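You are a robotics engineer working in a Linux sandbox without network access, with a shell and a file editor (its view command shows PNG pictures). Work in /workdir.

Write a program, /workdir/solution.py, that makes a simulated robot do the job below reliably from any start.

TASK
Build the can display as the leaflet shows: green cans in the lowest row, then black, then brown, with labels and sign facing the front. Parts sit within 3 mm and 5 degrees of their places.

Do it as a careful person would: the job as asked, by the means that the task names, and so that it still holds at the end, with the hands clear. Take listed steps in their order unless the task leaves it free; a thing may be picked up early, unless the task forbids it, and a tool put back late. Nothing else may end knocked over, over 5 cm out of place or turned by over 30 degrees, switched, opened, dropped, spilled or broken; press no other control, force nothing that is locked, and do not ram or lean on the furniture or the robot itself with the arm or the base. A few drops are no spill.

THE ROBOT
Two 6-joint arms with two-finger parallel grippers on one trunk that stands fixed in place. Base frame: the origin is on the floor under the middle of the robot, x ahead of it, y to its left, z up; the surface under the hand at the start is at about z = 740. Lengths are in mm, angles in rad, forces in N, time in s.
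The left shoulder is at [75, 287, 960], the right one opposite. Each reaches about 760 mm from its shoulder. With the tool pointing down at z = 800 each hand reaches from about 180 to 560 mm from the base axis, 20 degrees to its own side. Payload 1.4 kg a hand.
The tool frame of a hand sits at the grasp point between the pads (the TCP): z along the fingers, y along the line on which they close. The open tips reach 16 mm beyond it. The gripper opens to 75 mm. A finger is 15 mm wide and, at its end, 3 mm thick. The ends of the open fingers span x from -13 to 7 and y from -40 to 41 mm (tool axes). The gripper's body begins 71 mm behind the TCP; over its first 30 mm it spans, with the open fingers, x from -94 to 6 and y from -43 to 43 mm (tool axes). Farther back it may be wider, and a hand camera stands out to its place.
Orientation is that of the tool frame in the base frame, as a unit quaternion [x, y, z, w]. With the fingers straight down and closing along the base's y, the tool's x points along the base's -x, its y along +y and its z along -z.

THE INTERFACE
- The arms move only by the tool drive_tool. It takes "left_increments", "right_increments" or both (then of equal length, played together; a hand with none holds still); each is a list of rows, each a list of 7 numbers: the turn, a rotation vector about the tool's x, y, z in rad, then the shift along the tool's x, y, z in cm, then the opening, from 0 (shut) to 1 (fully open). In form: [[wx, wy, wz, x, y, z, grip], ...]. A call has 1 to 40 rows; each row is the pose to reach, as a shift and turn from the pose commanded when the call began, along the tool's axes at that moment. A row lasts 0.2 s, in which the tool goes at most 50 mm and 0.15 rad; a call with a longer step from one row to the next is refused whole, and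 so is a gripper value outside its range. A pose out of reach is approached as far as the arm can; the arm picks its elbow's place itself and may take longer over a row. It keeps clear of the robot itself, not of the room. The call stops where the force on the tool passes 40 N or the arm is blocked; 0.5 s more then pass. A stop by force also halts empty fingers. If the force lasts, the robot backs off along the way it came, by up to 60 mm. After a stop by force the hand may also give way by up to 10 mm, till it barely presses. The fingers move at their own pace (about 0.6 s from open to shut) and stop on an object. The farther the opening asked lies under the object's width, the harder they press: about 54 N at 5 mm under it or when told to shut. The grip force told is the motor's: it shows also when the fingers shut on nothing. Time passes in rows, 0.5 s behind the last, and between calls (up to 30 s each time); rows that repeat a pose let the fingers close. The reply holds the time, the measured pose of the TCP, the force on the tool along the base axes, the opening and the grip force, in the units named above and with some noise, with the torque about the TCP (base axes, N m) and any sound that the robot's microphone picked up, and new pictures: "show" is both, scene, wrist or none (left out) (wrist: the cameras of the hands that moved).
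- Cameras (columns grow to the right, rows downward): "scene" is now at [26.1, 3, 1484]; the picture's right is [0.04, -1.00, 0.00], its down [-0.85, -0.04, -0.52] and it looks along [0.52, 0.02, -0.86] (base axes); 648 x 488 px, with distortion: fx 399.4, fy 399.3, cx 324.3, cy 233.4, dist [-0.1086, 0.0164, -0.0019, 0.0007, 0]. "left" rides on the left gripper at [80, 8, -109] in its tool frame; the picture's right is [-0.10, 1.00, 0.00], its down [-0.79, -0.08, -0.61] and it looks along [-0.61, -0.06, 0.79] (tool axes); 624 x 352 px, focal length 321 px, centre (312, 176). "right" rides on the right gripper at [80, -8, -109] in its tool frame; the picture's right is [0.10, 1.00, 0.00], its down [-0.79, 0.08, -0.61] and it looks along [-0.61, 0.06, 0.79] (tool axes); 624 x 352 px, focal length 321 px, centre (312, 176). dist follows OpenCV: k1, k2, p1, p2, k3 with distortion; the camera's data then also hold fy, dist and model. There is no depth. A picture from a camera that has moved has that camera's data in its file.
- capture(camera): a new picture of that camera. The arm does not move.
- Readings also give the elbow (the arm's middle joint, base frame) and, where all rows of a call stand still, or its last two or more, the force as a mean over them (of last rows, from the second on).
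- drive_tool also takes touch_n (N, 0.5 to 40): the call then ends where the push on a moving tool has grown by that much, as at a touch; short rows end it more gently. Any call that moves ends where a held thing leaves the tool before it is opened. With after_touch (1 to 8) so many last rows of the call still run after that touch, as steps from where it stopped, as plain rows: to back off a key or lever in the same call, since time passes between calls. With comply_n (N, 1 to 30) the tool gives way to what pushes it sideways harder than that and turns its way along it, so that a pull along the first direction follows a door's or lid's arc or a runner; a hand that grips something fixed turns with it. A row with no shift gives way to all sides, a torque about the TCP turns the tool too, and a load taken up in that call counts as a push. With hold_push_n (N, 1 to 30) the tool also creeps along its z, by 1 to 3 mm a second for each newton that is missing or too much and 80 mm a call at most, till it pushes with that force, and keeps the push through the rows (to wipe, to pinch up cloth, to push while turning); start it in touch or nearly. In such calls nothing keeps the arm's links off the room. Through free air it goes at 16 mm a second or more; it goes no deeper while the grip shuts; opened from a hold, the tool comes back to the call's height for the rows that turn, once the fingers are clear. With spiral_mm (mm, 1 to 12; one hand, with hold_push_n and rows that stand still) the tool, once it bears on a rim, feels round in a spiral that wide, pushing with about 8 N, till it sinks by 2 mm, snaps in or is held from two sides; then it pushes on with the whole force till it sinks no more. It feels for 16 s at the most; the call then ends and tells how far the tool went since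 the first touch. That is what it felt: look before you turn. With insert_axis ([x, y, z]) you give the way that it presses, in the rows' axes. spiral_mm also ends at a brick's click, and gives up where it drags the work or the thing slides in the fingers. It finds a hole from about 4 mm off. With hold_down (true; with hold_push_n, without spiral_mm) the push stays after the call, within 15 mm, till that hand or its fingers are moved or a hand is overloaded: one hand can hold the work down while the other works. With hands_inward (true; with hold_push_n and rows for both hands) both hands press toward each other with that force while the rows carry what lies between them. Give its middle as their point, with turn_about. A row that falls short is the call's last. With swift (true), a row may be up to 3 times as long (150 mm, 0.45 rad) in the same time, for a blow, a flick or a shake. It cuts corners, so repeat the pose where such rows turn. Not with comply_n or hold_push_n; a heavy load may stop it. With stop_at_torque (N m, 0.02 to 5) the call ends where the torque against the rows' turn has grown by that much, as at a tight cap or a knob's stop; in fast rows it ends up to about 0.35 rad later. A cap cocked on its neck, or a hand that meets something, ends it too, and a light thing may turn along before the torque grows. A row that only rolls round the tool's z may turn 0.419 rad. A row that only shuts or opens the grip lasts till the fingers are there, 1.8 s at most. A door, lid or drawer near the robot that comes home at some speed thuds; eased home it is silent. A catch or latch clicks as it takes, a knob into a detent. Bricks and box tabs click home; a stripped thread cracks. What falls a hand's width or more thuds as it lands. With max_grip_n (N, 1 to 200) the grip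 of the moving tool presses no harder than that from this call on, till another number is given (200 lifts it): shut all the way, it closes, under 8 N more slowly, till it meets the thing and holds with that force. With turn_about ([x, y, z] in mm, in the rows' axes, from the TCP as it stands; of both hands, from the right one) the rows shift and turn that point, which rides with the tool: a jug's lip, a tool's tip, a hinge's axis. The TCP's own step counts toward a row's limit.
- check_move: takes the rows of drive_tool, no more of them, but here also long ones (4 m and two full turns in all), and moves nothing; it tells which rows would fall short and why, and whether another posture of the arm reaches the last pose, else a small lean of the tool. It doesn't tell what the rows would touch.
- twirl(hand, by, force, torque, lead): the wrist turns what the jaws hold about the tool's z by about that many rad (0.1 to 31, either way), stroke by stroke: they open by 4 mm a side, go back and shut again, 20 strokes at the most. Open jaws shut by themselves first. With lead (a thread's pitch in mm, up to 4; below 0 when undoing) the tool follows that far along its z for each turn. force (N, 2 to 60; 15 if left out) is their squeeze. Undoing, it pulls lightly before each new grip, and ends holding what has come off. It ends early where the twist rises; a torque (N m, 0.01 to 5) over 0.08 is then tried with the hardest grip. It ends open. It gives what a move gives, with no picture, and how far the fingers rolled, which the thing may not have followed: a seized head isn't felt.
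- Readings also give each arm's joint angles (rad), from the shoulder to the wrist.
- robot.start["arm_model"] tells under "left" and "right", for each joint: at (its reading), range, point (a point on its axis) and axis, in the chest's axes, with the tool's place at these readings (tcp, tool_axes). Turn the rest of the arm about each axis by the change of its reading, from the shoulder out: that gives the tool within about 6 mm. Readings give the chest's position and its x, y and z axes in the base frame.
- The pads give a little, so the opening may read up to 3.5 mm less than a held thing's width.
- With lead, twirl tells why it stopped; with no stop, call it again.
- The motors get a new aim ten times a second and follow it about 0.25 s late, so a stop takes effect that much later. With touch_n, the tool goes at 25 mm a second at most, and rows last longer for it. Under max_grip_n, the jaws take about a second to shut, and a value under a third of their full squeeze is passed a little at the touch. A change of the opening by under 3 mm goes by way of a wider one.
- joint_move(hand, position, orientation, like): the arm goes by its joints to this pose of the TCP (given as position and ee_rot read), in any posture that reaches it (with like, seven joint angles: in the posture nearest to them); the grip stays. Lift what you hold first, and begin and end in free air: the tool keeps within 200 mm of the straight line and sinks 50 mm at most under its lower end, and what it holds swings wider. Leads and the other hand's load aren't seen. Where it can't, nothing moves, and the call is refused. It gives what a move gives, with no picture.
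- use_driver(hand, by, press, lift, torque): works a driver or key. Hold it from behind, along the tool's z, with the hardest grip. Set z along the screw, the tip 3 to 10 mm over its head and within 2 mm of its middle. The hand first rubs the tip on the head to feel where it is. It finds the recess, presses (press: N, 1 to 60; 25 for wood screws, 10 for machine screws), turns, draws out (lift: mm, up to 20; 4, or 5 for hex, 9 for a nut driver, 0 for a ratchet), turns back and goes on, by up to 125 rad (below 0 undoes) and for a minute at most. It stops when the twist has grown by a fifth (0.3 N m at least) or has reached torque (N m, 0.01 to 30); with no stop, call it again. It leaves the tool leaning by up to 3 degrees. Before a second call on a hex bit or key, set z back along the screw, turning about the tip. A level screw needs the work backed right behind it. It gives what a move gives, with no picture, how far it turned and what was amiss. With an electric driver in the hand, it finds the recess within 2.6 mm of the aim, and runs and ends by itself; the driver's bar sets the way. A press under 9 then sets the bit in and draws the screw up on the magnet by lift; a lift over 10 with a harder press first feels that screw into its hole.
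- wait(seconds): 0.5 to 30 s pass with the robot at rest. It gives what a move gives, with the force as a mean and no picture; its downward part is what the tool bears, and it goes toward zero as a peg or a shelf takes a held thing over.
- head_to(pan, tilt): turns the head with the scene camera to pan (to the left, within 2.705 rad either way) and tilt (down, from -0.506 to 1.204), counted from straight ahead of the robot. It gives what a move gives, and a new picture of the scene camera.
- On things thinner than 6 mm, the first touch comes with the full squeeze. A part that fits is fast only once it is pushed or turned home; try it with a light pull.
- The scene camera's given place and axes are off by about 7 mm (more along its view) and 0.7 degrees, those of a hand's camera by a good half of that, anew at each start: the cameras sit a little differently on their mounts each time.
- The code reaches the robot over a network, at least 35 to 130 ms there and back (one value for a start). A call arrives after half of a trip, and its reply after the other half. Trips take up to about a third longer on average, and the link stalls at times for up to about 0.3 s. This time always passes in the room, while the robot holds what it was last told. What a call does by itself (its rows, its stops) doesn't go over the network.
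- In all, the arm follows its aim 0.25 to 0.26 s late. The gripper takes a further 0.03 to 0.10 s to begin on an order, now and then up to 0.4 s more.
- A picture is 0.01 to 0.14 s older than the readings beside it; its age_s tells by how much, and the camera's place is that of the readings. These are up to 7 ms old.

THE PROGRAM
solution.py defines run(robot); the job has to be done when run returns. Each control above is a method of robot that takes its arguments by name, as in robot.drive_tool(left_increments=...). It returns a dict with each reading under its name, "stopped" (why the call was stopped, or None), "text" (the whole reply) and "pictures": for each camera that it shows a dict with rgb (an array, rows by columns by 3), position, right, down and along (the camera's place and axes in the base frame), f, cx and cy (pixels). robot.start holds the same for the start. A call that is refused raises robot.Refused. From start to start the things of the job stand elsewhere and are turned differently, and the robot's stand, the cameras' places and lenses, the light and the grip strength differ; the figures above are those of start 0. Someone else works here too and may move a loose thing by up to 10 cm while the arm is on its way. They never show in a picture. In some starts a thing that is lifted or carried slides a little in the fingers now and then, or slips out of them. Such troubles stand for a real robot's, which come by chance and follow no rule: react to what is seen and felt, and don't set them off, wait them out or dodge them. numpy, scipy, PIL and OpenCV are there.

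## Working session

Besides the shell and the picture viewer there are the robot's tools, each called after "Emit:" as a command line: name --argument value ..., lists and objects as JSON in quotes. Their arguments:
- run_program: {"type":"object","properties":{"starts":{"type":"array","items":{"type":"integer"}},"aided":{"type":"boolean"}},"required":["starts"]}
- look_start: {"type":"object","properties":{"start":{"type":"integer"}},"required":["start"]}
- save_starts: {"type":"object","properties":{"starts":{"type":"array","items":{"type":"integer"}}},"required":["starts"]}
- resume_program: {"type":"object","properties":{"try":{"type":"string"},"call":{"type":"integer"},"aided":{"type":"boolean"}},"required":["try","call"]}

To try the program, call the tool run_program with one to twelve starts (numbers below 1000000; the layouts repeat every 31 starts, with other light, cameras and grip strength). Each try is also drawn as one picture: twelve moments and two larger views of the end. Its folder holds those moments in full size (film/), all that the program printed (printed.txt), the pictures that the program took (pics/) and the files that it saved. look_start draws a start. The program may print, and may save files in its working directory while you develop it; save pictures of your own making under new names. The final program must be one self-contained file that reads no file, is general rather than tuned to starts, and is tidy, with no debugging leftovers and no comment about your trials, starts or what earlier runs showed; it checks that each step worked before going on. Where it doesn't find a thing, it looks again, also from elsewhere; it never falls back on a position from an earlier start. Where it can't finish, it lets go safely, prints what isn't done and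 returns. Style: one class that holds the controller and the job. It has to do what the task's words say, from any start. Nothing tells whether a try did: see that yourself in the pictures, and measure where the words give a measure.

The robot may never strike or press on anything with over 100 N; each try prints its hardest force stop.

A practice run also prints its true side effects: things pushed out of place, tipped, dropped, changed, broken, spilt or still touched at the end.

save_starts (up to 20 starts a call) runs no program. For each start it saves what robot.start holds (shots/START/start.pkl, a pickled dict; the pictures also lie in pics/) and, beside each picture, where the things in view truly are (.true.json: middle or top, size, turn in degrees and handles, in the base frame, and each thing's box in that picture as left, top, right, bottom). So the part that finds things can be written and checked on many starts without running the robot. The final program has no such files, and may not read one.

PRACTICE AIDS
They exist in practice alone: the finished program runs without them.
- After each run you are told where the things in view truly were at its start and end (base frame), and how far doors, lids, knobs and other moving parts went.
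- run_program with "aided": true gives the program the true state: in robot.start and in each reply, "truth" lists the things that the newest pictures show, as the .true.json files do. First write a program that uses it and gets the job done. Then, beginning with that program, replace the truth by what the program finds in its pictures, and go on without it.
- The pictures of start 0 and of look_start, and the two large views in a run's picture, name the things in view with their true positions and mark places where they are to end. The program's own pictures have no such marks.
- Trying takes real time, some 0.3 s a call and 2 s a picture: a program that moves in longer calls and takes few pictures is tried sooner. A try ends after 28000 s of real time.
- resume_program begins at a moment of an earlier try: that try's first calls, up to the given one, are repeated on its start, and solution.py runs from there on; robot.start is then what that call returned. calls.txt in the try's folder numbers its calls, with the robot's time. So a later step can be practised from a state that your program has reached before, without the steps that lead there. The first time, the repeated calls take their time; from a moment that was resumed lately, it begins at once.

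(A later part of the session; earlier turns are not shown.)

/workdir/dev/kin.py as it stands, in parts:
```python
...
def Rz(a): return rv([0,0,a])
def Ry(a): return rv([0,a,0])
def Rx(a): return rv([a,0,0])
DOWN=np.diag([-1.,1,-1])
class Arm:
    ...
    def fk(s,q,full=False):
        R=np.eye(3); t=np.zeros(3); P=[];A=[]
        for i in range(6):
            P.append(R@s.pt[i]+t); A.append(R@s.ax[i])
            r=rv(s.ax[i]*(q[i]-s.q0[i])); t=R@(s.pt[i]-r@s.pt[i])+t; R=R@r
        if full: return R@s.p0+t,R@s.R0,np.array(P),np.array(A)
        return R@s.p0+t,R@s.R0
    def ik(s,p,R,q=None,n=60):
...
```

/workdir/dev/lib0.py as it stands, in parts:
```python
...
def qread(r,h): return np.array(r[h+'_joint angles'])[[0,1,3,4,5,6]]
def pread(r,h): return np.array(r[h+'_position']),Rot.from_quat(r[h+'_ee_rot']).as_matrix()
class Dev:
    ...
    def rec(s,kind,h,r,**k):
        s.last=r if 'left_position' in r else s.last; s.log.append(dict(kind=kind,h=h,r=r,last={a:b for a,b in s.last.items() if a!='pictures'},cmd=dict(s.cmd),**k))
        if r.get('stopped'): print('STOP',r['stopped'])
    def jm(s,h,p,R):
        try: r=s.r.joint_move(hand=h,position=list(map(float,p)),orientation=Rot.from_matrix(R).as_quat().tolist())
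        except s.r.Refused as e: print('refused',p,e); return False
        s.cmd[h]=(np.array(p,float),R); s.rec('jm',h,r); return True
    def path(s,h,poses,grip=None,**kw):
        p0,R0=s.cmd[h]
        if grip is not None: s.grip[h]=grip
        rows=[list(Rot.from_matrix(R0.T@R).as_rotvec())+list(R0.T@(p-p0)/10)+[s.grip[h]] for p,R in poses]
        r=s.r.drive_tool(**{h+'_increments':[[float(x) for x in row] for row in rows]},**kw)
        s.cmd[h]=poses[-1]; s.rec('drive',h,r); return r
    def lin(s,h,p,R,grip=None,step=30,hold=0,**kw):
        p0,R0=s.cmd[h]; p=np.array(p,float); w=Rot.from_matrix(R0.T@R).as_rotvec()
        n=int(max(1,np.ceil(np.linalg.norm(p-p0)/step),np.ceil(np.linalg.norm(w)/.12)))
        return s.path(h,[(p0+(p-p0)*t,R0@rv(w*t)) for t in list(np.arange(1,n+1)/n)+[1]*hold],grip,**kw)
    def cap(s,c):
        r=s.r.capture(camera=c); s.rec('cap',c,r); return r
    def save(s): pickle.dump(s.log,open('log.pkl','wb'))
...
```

View /workdir/dev/a.png

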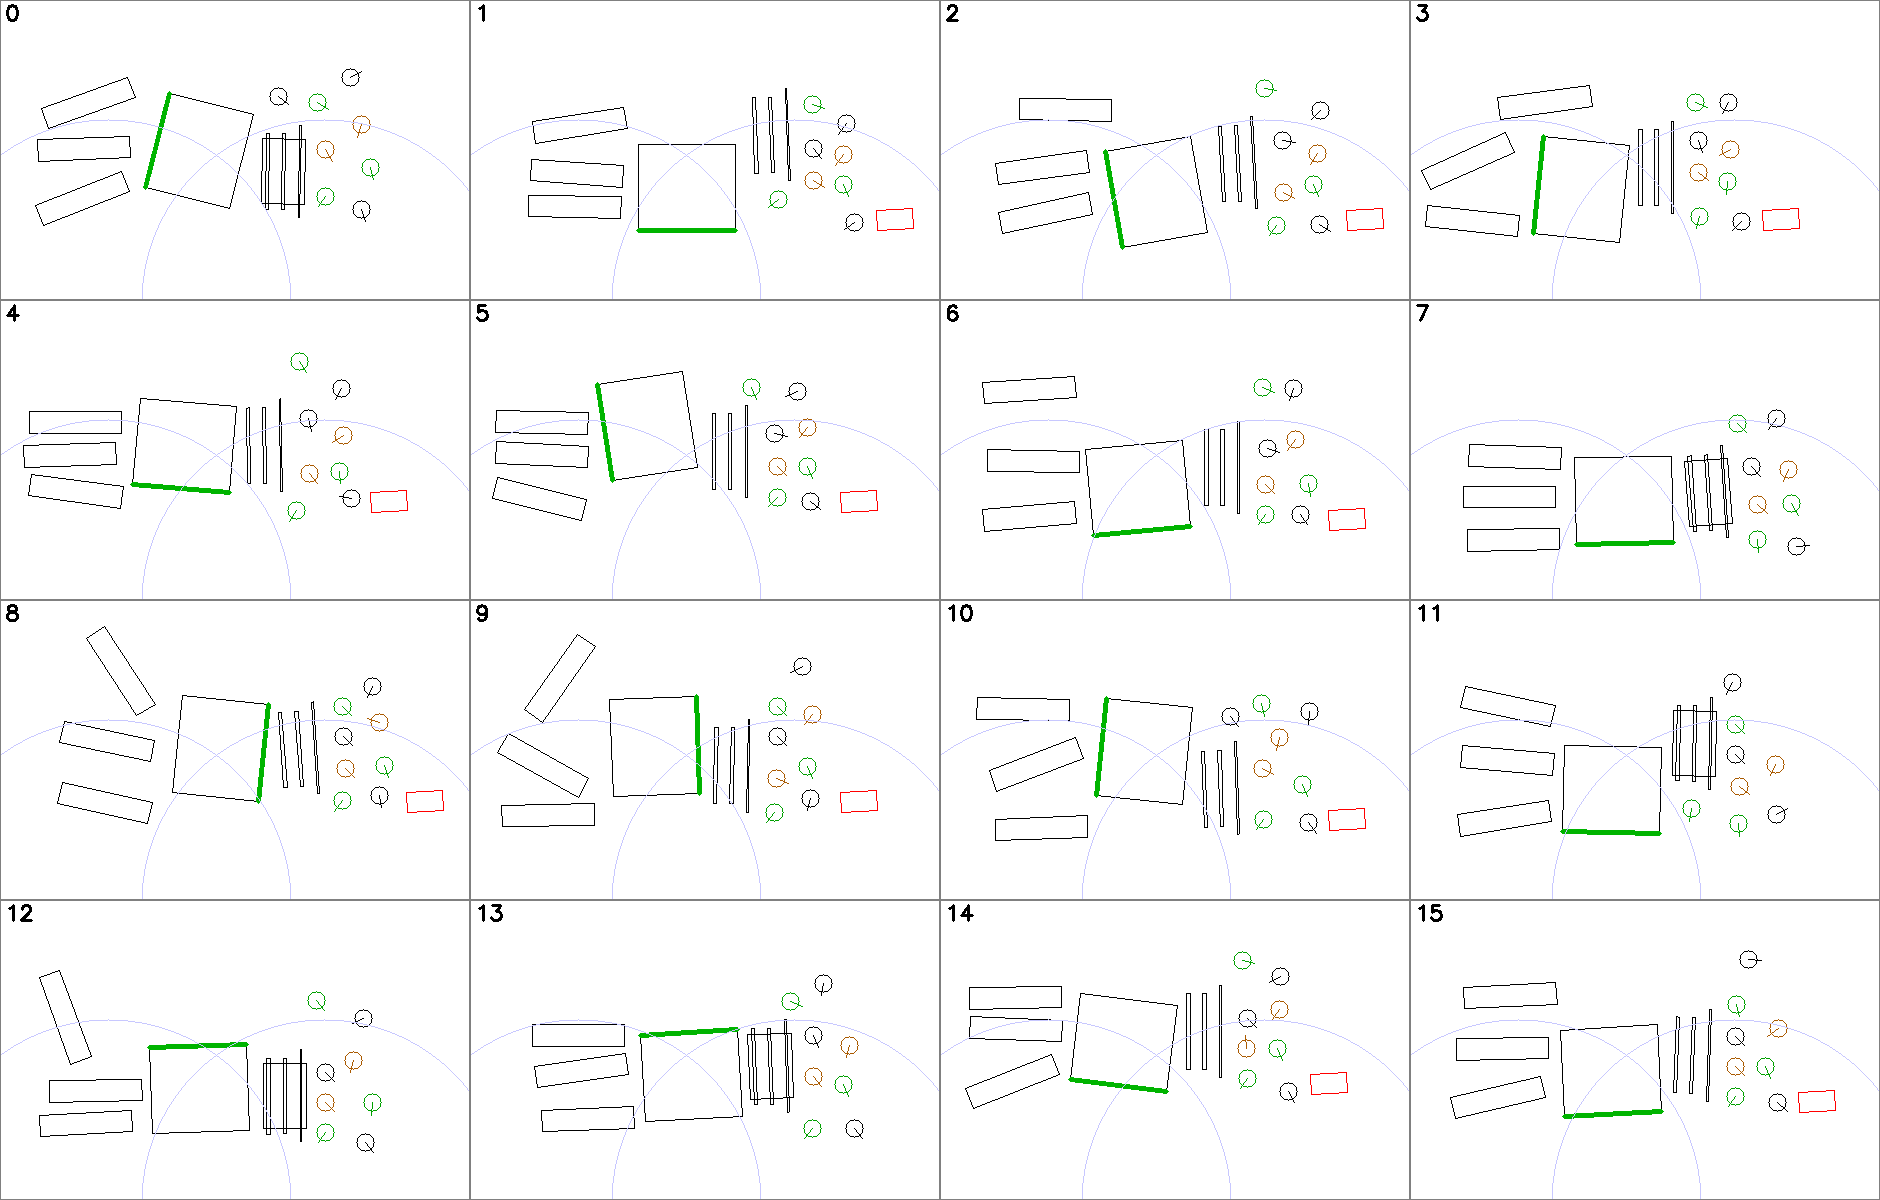

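View /workdir/dev/b.png

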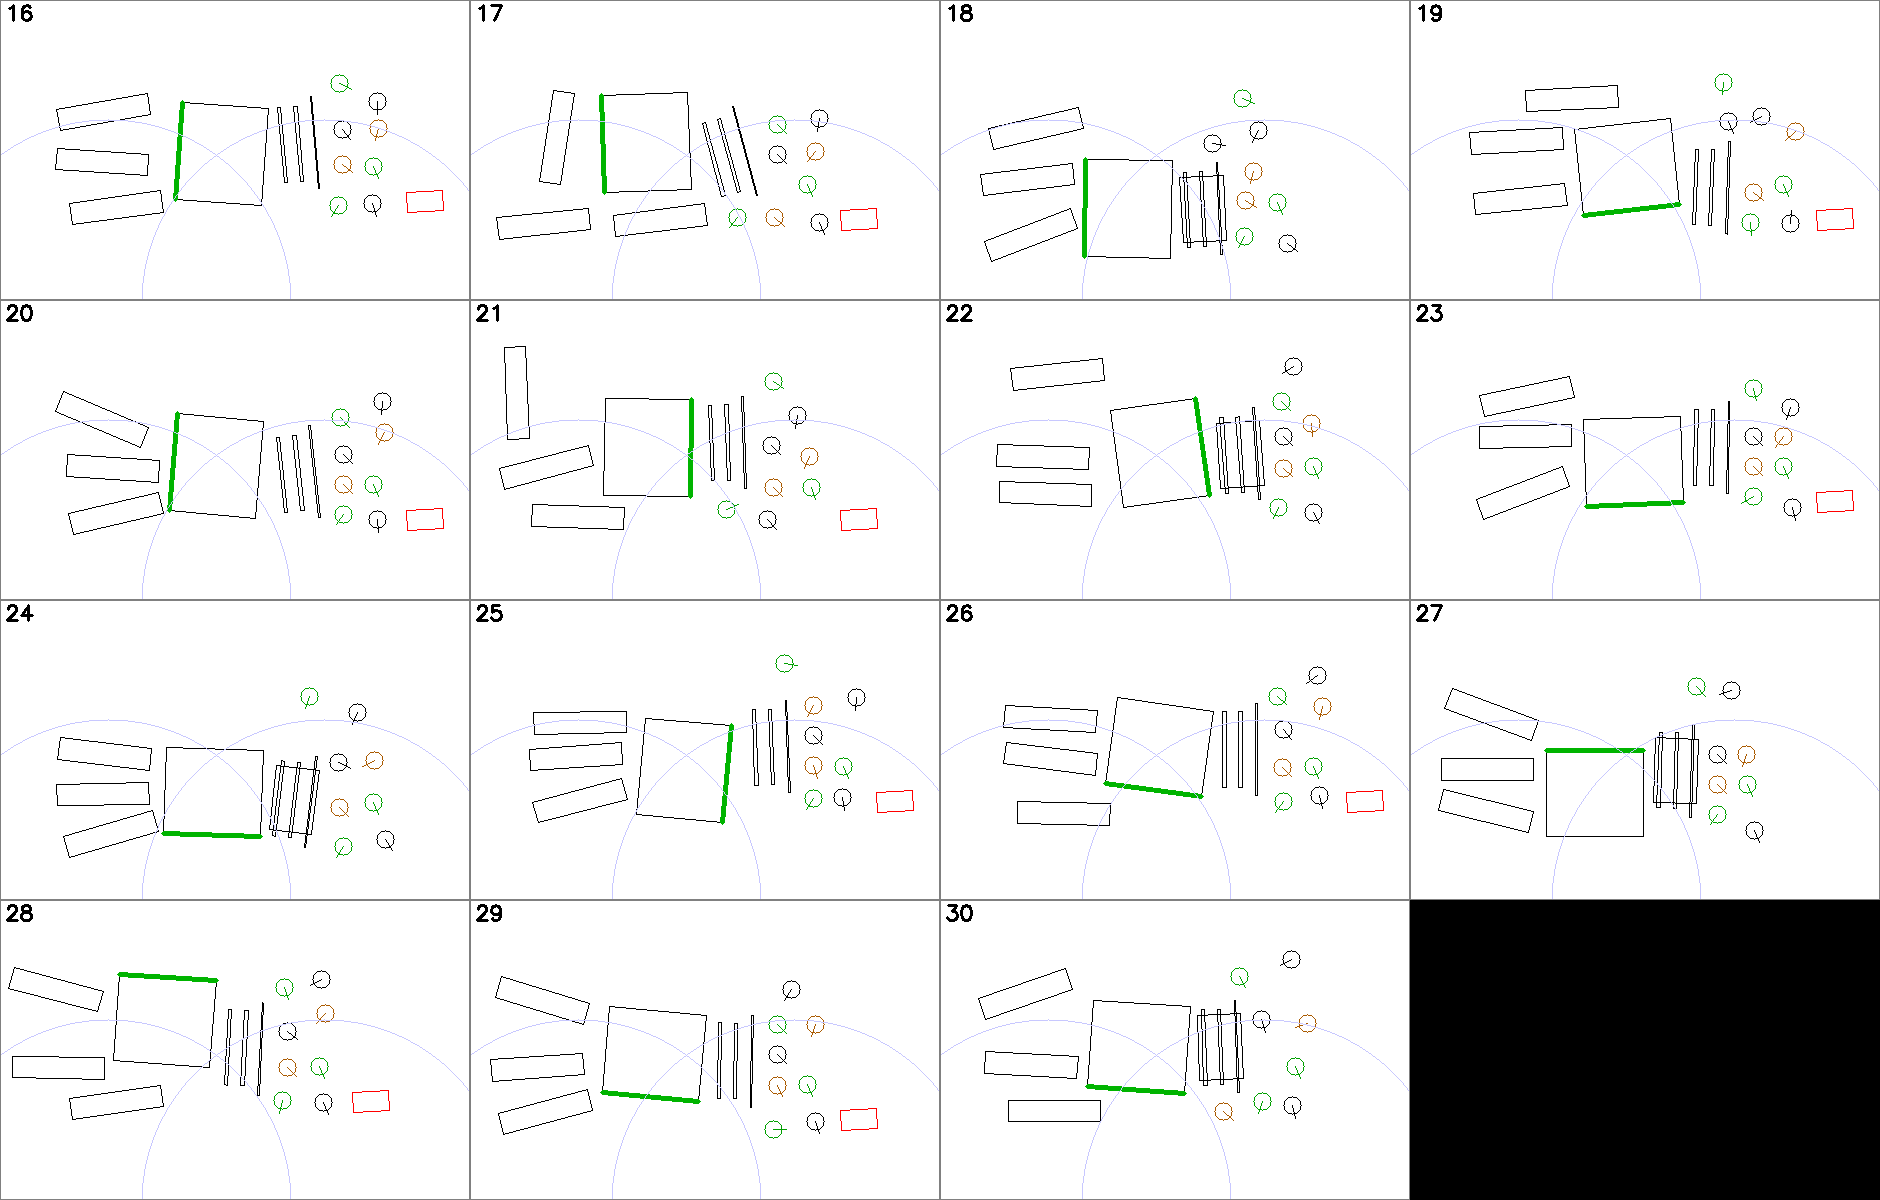

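```bash
cd /workdir; cat > dev/t4.py <<'E'
import os
def run(robot):
    np.set_printoptions(precision=0,suppress=True,linewidth=200)
    print('read ok',os.path.exists('/workdir/dev/layouts.pkl'),os.getcwd(),os.cpu_count())
    d=Dev(robot); rng=np.random.default_rng(1); out=[]
    B=np.array([7,30,17,17,16,17])*1e-3
    for h,s in (('right',-1),('left',1)):
        A=d.arm[h]; R=Rz(-.4*s)@Ry(-.45)@DOWN; p=np.array([400,100*s,1000.])
        d.jm(h,p,R); q0=A.ik(p,R,qread(d.last,h))[0]; d.lin(h,*A.fk(q0))
        def play(Q,tag,qt):
            t=time.time(); r=d.path(h,[A.fk(q) for q in Q],swift=True); p1,R1=pread(r,h); q=A.ik(p1,R1,qread(r,h))[0]
            out.append((h,tag,qt,Q[-1],q,qread(r,h))); return q
        for name,amp,dec,n,rep in (('d1',2.,.8,8,1),('d2',1.6,.85,8,2),('d3',2.5,.85,12,1)):
            E=[]
            for k in range(8):
                qt=q0+rng.normal(0,.03,6); sg=np.array([1,1,-1,1,1,1])
                q=play([qt]+[qt+sg*B*amp*dec**i*(-1)**i for i in range(n) for _ in range(rep)]+[qt],name,qt); E.append(q-qt)
            print(h,name,np.mean(E,0)*1e3,np.std(E,0)*1e4)
        for name,n,dist in (('a2',2,.04),('a5',5,.04),('a3s',3,.015),('a6l',6,.1)):
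          for sg in (np.array([1,1,-1,1,1,1]),-np.array([1,1,-1,1,1,1])):
            E=[]
            for k in range(5):
                qt=q0+rng.normal(0,.01,6)
                q=play([qt+sg*B,qt-sg*(B+dist)/2,qt-sg*(B+dist),qt-sg*(B+dist)]+[qt+sg*(B-dist*(1-i/n)) for i in range(n+1)],name,qt); E.append(q-qt-sg*B)
            print(h,name,np.mean(E,0)*1e3,np.std(E,0)*1e4)
        sg=np.array([1,1,-1,1,1,1]); c=q0+sg*B; play([q0-sg*.04,q0-sg*.04,q0,c],'ramp',c)
        for k in range(14):
            c=c+sg*.003; q=play([c],'ramp',c); print((q-c)*1e3,(q-q0)*1e3)
        r=robot.wait(seconds=3); print('creep',(qread(r,h)-q0)*1e3)
        d.jm(h,[250,450*s,1020],DOWN)
    pickle.dump(out,open('out.pkl','wb'))
E
cat dev/kin.py dev/lib0.py dev/t4.py > solution.py
```

```text
(no output)
```

Emit:
run_program --starts '[15]'

```text
start 15: the program ran to its end; ended at 390 s after 166 calls; force stops 0; side effects: none; picture: runs/010_start15/film.png
truly, at the start (base frame, mm): display base middle [426.0, 42.0, 752.0], turned -87.0 degrees; stepped side middle [470.0, -140.0, 835.0], turned -2.0 degrees; stepped side middle [468.0, -185.0, 835.0], turned -2.0 degrees; three-well shelf middle [352.0, 355.0, 746.0], turned -77.0 degrees; slim sweet corn tuna can middle [355.0, -305.0, 768.0], turned -125.0 degrees; slim sweet corn tuna can middle [438.0, -387.0, 768.0], turned -65.0 degrees; slim sweet corn tuna can middle [610.0, -307.0, 768.0], turned -75.0 degrees; three-well shelf middle [487.0, 343.0, 746.0], turned -89.0 degrees; slim hot pepper tuna can middle [337.0, -422.0, 768.0], turned -45.0 degrees; slim hot pepper tuna can middle [521.0, -305.0, 768.0], turned -45.0 degrees; slim hot pepper tuna can middle [736.0, -340.0, 768.0],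 turned -8.0 degrees; two-well shelf middle [634.0, 321.0, 746.0], turned -87.0 degrees; slim sweet pepper tuna can middle [438.0, -305.0, 768.0], turned -45.0 degrees; slim sweet pepper tuna can middle [542.0, -423.0, 768.0], turned -144.0 degrees; header sign middle [467.0, -230.0, 778.0], turned 178.0 degrees; tuna fillet tin middle [340.0, -530.0, 753.0], turned -87.0 degrees
truly, at the end (base frame, mm): display base middle [426.0, 42.0, 752.0], turned -87.0 degrees; stepped side middle [470.0, -140.0, 835.0], turned -2.0 degrees; stepped side middle [468.0, -185.0, 835.0], turned -2.0 degrees; three-well shelf middle [352.0, 355.0, 746.0], turned -77.0 degrees; slim sweet corn tuna can middle [355.0, -305.0, 768.0], turned -125.0 degrees; slim sweet corn tuna can middle [438.0, -387.0, 768.0], turned -65.0 degrees; slim sweet corn tuna can middle [610.0, -307.0, 768.0], turned -75.0 degrees; three-well shelf middle [487.0, 343.0, 746.0], turned -89.0 degrees; slim hot pepper tuna can middle [337.0, -422.0, 768.0], turned -45.0 degrees; slim hot pepper tuna can middle [521.0, -305.0, 768.0], turned -45.0 degrees; slim hot pepper tuna can middle [736.0, -340.0, 768.0], turned -8.0 degrees; two-well shelf middle [634.0, 321.0, 746.0], turned -87.0 degrees; slim sweet pepper tuna can middle [438.0, -305.0, 768.0], turned -45.0 degrees; slim sweet pepper tuna can middle [542.0, -423.0, 768.0], turned -144.0 degrees; header sign middle [467.0, -230.0, 778.0], turned 178.0 degrees; tuna fillet tin middle [340.0, -530.0, 753.0], turned -87.0 degrees
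. -15. -15. -13.] [ 1. 19. -4.  5.  4.  7.]
[ -8. -14.  15. -13. -13. -10.] [ 5. 22. -8. 10.  9. 13.]
[-10. -15.  16. -13. -14. -11.] [  6.  24. -10.  13.  11.  15.]
[-12. -18.  21. -16. -13. -11.] [ 7. 24. -8. 13. 15. 18.]
[-13. -19.  21. -17. -15. -12.] [  9.  26. -11.  15.  16.  20.]
[-12. -23.  26. -23. -16. -12.] [13. 25. -9. 12. 18. 23.]
[-10. -24.  27. -22. -13.  -9.] [ 18.  27. -11.  16.  24.  29.]
[-12. -24.  28. -23. -14.  -9.] [ 19.  30. -13.  18.  26.  32.]
[ -9. -18.  19. -18. -13.  -6.] [ 25.  39. -25.  26.  30.  38.]
[ -9. -16.  17. -15. -13.  -9.] [ 28.  44. -30.  32.  33.  38.]
[-11. -17.  17. -16. -16. -12.] [ 29.  46. -33.  34.  33.  38.]
[ -9. -17.  16. -13. -14.  -9.] [ 34.  49. -37.  40.  38.  44.]
[-11. -21.  21. -19. -16. -10.] [ 35.  48. -35.  37.  39.  46.]
[-10. -24.  24. -21. -17.  -9.] [ 39.  48. -35.  38.  41.  50.]
creep [ 39.  48. -37.  38.  41.  50.]
left d1 [ 2. 11.  3. -2.  1.  3.] [30. 20. 51. 72. 41. 33.]
left d2 [ 1.  2.  3.  3. -1.  0.] [11. 25. 17. 21. 15. 19.]
left d3 [ 4.  7. -0.  3.  2.  2.] [24. 16. 38. 57. 30. 25.]
left a2 [ -8. -20.  25. -21. -17. -20.] [16. 19. 14. 11. 15. 22.]
left a2 [  8.  24. -23.  24.  16.  17.] [ 9. 15. 40. 34. 14. 15.]
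left a5 [ -8. -19.  23. -18. -15. -16.] [ 8. 25. 36. 31.  9. 18.]
left a5 [  8.  28. -23.  25.  11.  15.] [16. 30. 48. 41. 30. 20.]
left a3s [-10. -21.  23. -19. -16. -14.] [ 6. 27. 16. 22.  9. 12.]
left a3s [  6.  27. -16.  20.   9.  15.] [ 8. 27. 26. 13.  7. 23.]
left a6l [ -8. -20.  26. -21. -17. -19.] [15.  8. 13. 21. 16. 19.]
left a6l [  9.  25. -20.  24.  15.  17.] [ 9. 33. 47. 33. 10.  9.]
[ -8. -17.  27. -22. -13. -15.] [ 2. 16.  7. -2.  6.  5.]
[ -4. -19.  24. -18.  -8. -14.] [ 9. 17.  1.  5. 14.  9.]
[ -5. -22.  27. -19.  -9. -13.] [11. 17.  1.  7. 16. 13.]
[ -8. -25.  29. -21. -11. -16.] [11. 17.  0.  8. 17. 13.]
[ -6. -23.  27. -20. -10. -17.] [16. 22. -5. 12. 21. 15.]
[ -6. -23.  27. -20. -11. -17.] [19. 25. -8. 15. 23. 18.]
[ -9. -27.  31. -23. -13. -18.] [19. 24. -7. 15. 24. 20.]
[ -6. -24.  31. -20.  -9. -12.] [ 25.  30. -10.  21.  31.  29.]
[ -9. -23.  29. -20. -13. -15.] [ 25.  34. -15.  24.  30.  29.]
[ -7. -22.  26. -18. -11. -14.] [ 30.  38. -21.  29.  35.  33.]
[ -8. -21.  25. -18. -13. -16.] [ 32.  42. -25.  32.  36.  34.]
[ -9. -23.  26. -19. -14. -15.] [ 34.  43. -27.  34.  38.  38.]
[ -7. -21.  30. -22. -12. -14.] [ 39.  48. -26.  34.  43.  42.]
[-10. -23.  30. -22. -12. -15.] [ 39.  49. -29.  37.  46.  44.]
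creep [ 40.  48. -29.  35.  44.  42.]
```

```bash
cd /workdir; cat $(ls -d runs/* | tail -1)/printed.txt
```

```text
read ok True /workdir/runs/010_start15 2
right d1 [ 4. 12. -1.  6.  2.  2.] [35. 32. 38. 82. 53. 31.]
right d2 [-0.  3.  3.  2.  0.  0.] [16. 17. 40. 34. 15. 16.]
right d3 [ 3.  8. -2.  5.  4.  2.] [21. 27. 70. 48. 34. 18.]
right a2 [ -9. -18.  21. -21. -18. -16.] [15. 24. 42. 19. 23. 21.]
right a2 [  9.  26. -24.  27.  17.  15.] [25. 13. 19. 27. 37. 35.]
right a5 [-11. -18.  22. -19. -15. -10.] [ 8. 25. 28. 21.  9. 13.]
right a5 [ 10.  27. -21.  24.  15.  13.] [14. 43. 51. 28. 17. 17.]
right a3s [-10. -18.  20. -17. -15. -14.] [13. 19. 35. 20. 16.  6.]
right a3s [ 10.  30. -25.  25.  14.  11.] [11.  9. 20. 21. 26. 11.]
right a6l [ -9. -20.  26. -22. -16. -14.] [20. 11. 22. 19.  6. 23.]
right a6l [ 10.  29. -23.  26.  16.  15.] [14. 28. 34. 21. 22. 28.]
[ -9. -14.  16. -15. -15. -13.] [ 1. 19. -4.  5.  4.  7.]
[ -8. -14.  15. -13. -13. -10.] [ 5. 22. -8. 10.  9. 13.]
[-10. -15.  16. -13. -14. -11.] [  6.  24. -10.  13.  11.  15.]
[-12. -18.  21. -16. -13. -11.] [ 7. 24. -8. 13. 15. 18.]
[-13. -19.  21. -17. -15. -12.] [  9.  26. -11.  15.  16.  20.]
[-12. -23.  26. -23. -16. -12.] [13. 25. -9. 12. 18. 23.]
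[-10. -24.  27. -22. -13.  -9.] [ 18.  27. -11.  16.  24.  29.]
[-12. -24.  28. -23. -14.  -9.] [ 19.  30. -13.  18.  26.  32.]
[ -9. -18.  19. -18. -13.  -6.] [ 25.  39. -25.  26.  30.  38.]
[ -9. -16.  17. -15. -13.  -9.] [ 28.  44. -30.  32.  33.  38.]
[-11. -17.  17. -16. -16. -12.] [ 29.  46. -33.  34.  33.  38.]
[ -9. -17.  16. -13. -14.  -9.] [ 34.  49. -37.  40.  38.  44.]
[-11. -21.  21. -19. -16. -10.] [ 35.  48. -35.  37.  39.  46.]
[-10. -24.  24. -21. -17.  -9.] [ 39.  48. -35.  38.  41.  50.]
creep [ 39.  48. -37.  38.  41.  50.]
left d1 [ 2. 11.  3. -2.  1.  3.] [30. 20. 51. 72. 41. 33.]
left d2 [ 1.  2.  3.  3. -1.  0.] [11. 25. 17. 21. 15. 19.]
left d3 [ 4.  7. -0.  3.  2.  2.] [24. 16. 38. 57. 30. 25.]
left a2 [ -8. -20.  25. -21. -17. -20.] [16. 19. 14. 11. 15. 22.]
left a2 [  8.  24. -23.  24.  16.  17.] [ 9. 15. 40. 34. 14. 15.]
left a5 [ -8. -19.  23. -18. -15. -16.] [ 8. 25. 36. 31.  9. 18.]
left a5 [  8.  28. -23.  25.  11.  15.] [16. 30. 48. 41. 30. 20.]
left a3s [-10. -21.  23. -19. -16. -14.] [ 6. 27. 16. 22.  9. 12.]
left a3s [  6.  27. -16.  20.   9.  15.] [ 8. 27. 26. 13.  7. 23.]
left a6l [ -8. -20.  26. -21. -17. -19.] [15.  8. 13. 21. 16. 19.]
left a6l [  9.  25. -20.  24.  15.  17.] [ 9. 33. 47. 33. 10.  9.]
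[ -8. -17.  27. -22. -13. -15.] [ 2. 16.  7. -2.  6.  5.]
[ -4. -19.  24. -18.  -8. -14.] [ 9. 17.  1.  5. 14.  9.]
[ -5. -22.  27. -19.  -9. -13.] [11. 17.  1.  7. 16. 13.]
[ -8. -25.  29. -21. -11. -16.] [11. 17.  0.  8. 17. 13.]
[ -6. -23.  27. -20. -10. -17.] [16. 22. -5. 12. 21. 15.]
[ -6. -23.  27. -20. -11. -17.] [19. 25. -8. 15. 23. 18.]
[ -9. -27.  31. -23. -13. -18.] [19. 24. -7. 15. 24. 20.]
[ -6. -24.  31. -20.  -9. -12.] [ 25.  30. -10.  21.  31.  29.]
[ -9. -23.  29. -20. -13. -15.] [ 25.  34. -15.  24.  30.  29.]
[ -7. -22.  26. -18. -11. -14.] [ 30.  38. -21.  29.  35.  33.]
[ -8. -21.  25. -18. -13. -16.] [ 32.  42. -25.  32.  36.  34.]
[ -9. -23.  26. -19. -14. -15.] [ 34.  43. -27.  34.  38.  38.]
[ -7. -21.  30. -22. -12. -14.] [ 39.  48. -26.  34.  43.  42.]
[-10. -23.  30. -22. -12. -15.] [ 39.  49. -29.  37.  46.  44.]
creep [ 40.  48. -29.  35.  44.  42.]
```

```bash
cd /workdir; ls -la --time-style=full-iso runs/010_start15 runs/010_start15/film runs/010_start15/pics | awk '{print $7,$9}'; head -5 runs/010_start15/calls.txt | cut -c1-200; uptime; python -c "import mujoco" ; ls -la --time-style=full-iso runs/007_start15 runs/007_start46 runs/006_start46| awk '{print $7,$9}'
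```

```text
 
 
05:37:51.768664526 .
05:28:15.224690418 ..
00:00:00.000000000 calls.txt
05:37:51.756664527 film
00:00:00.000000000 film.png
05:37:22.587925201 out.pkl
05:28:15.776978268 pics
05:37:20.009138276 printed.txt
05:28:15.234746994 solution.py
 
 
 
05:37:51.756664527 .
05:37:51.768664526 ..
00:00:00.000000000 00_0s.png
00:00:00.000000000 01_18s.png
00:00:00.000000000 02_48s.png
00:00:00.000000000 03_70s.png
00:00:00.000000000 04_95s.png
00:00:00.000000000 05_116s.png
00:00:00.000000000 06_148s.png
00:00:00.000000000 07_178s.png
00:00:00.000000000 08_226s.png
00:00:00.000000000 09_268s.png
00:00:00.000000000 10_336s.png
00:00:00.000000000 11_390s.png
 
 
 
05:28:15.776978268 .
05:37:51.768664526 ..
00:00:00.000000000 000_left.json
00:00:00.000000000 000_left.png
00:00:00.000000000 000_right.json
00:00:00.000000000 000_right.png
00:00:00.000000000 000_scene.json
00:00:00.000000000 000_scene.png
1 1.6 s joint_move
2 2.4 s drive_tool
3 4.9 s drive_tool
4 7.5 s drive_tool
5 10.0 s drive_tool
 05:38:05 up  1:01,  0 users,  load average: 0.00, 0.02, 0.08
 
 
04:55:25.744778865 .
05:28:15.224690418 ..
00:00:00.000000000 calls.txt
04:55:25.736778866 film
00:00:00.000000000 film.png
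04:55:18.777789919 pics
04:55:18.784779178 printed.txt
04:55:06.771878499 solution.py
 
 
 
05:01:33.400762354 .
05:28:15.224690418 ..
00:00:00.000000000 calls.txt
05:01:33.372762355 film
00:00:00.000000000 film.png
05:01:14.404763207 log.pkl
05:01:14.313127392 pics
04:57:54.181424649 printed.txt
04:56:11.125614703 solution.py
 
 
 
05:01:32.672762387 .
05:28:15.224690418 ..
00:00:00.000000000 calls.txt
05:01:32.640762388 film
00:00:00.000000000 film.png
05:01:12.676763285 log.pkl
05:01:12.519235032 pics
04:57:56.866626819 printed.txt
04:56:10.071740110 solution.py
```

```bash
cd /workdir; cat > dev/t5.py <<'E'
def run(robot):
    t0=time.time(); d=Dev(robot)
    for h,s in (('left',1),('right',-1)): d.jm(h,[250,450*s,1020],DOWN)
    d.rec('head','scene',robot.head_to(pan=0,tilt=1.02)); print('parked',time.time()-t0,d.last['t'])
    for h,s in (('left',1),('right',-1)):
        for p,yaw,tilt,side in (([260,150,1010],-.45,0,0),([330,30,1000],0,-.25,0),([230,280,960 if s>0 else 1000],.2,0,.1),([370,230,990],-1.1,.15,0)):
            d.jm(h,[p[0],p[1]*s,p[2]],Rz(yaw*s)@Ry(-tilt)@Rx(side*s)@DOWN); t=time.time(); d.cap(h); print('cap',time.time()-t)
        if s<0: d.cap('scene')
        d.jm(h,[250,450*s,1020],DOWN)
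    print('end',time.time()-t0,d.last['t'])
    d.save()
E
cat dev/kin.py dev/lib0.py dev/t5.py > solution.py
```

```text
(no output)
```

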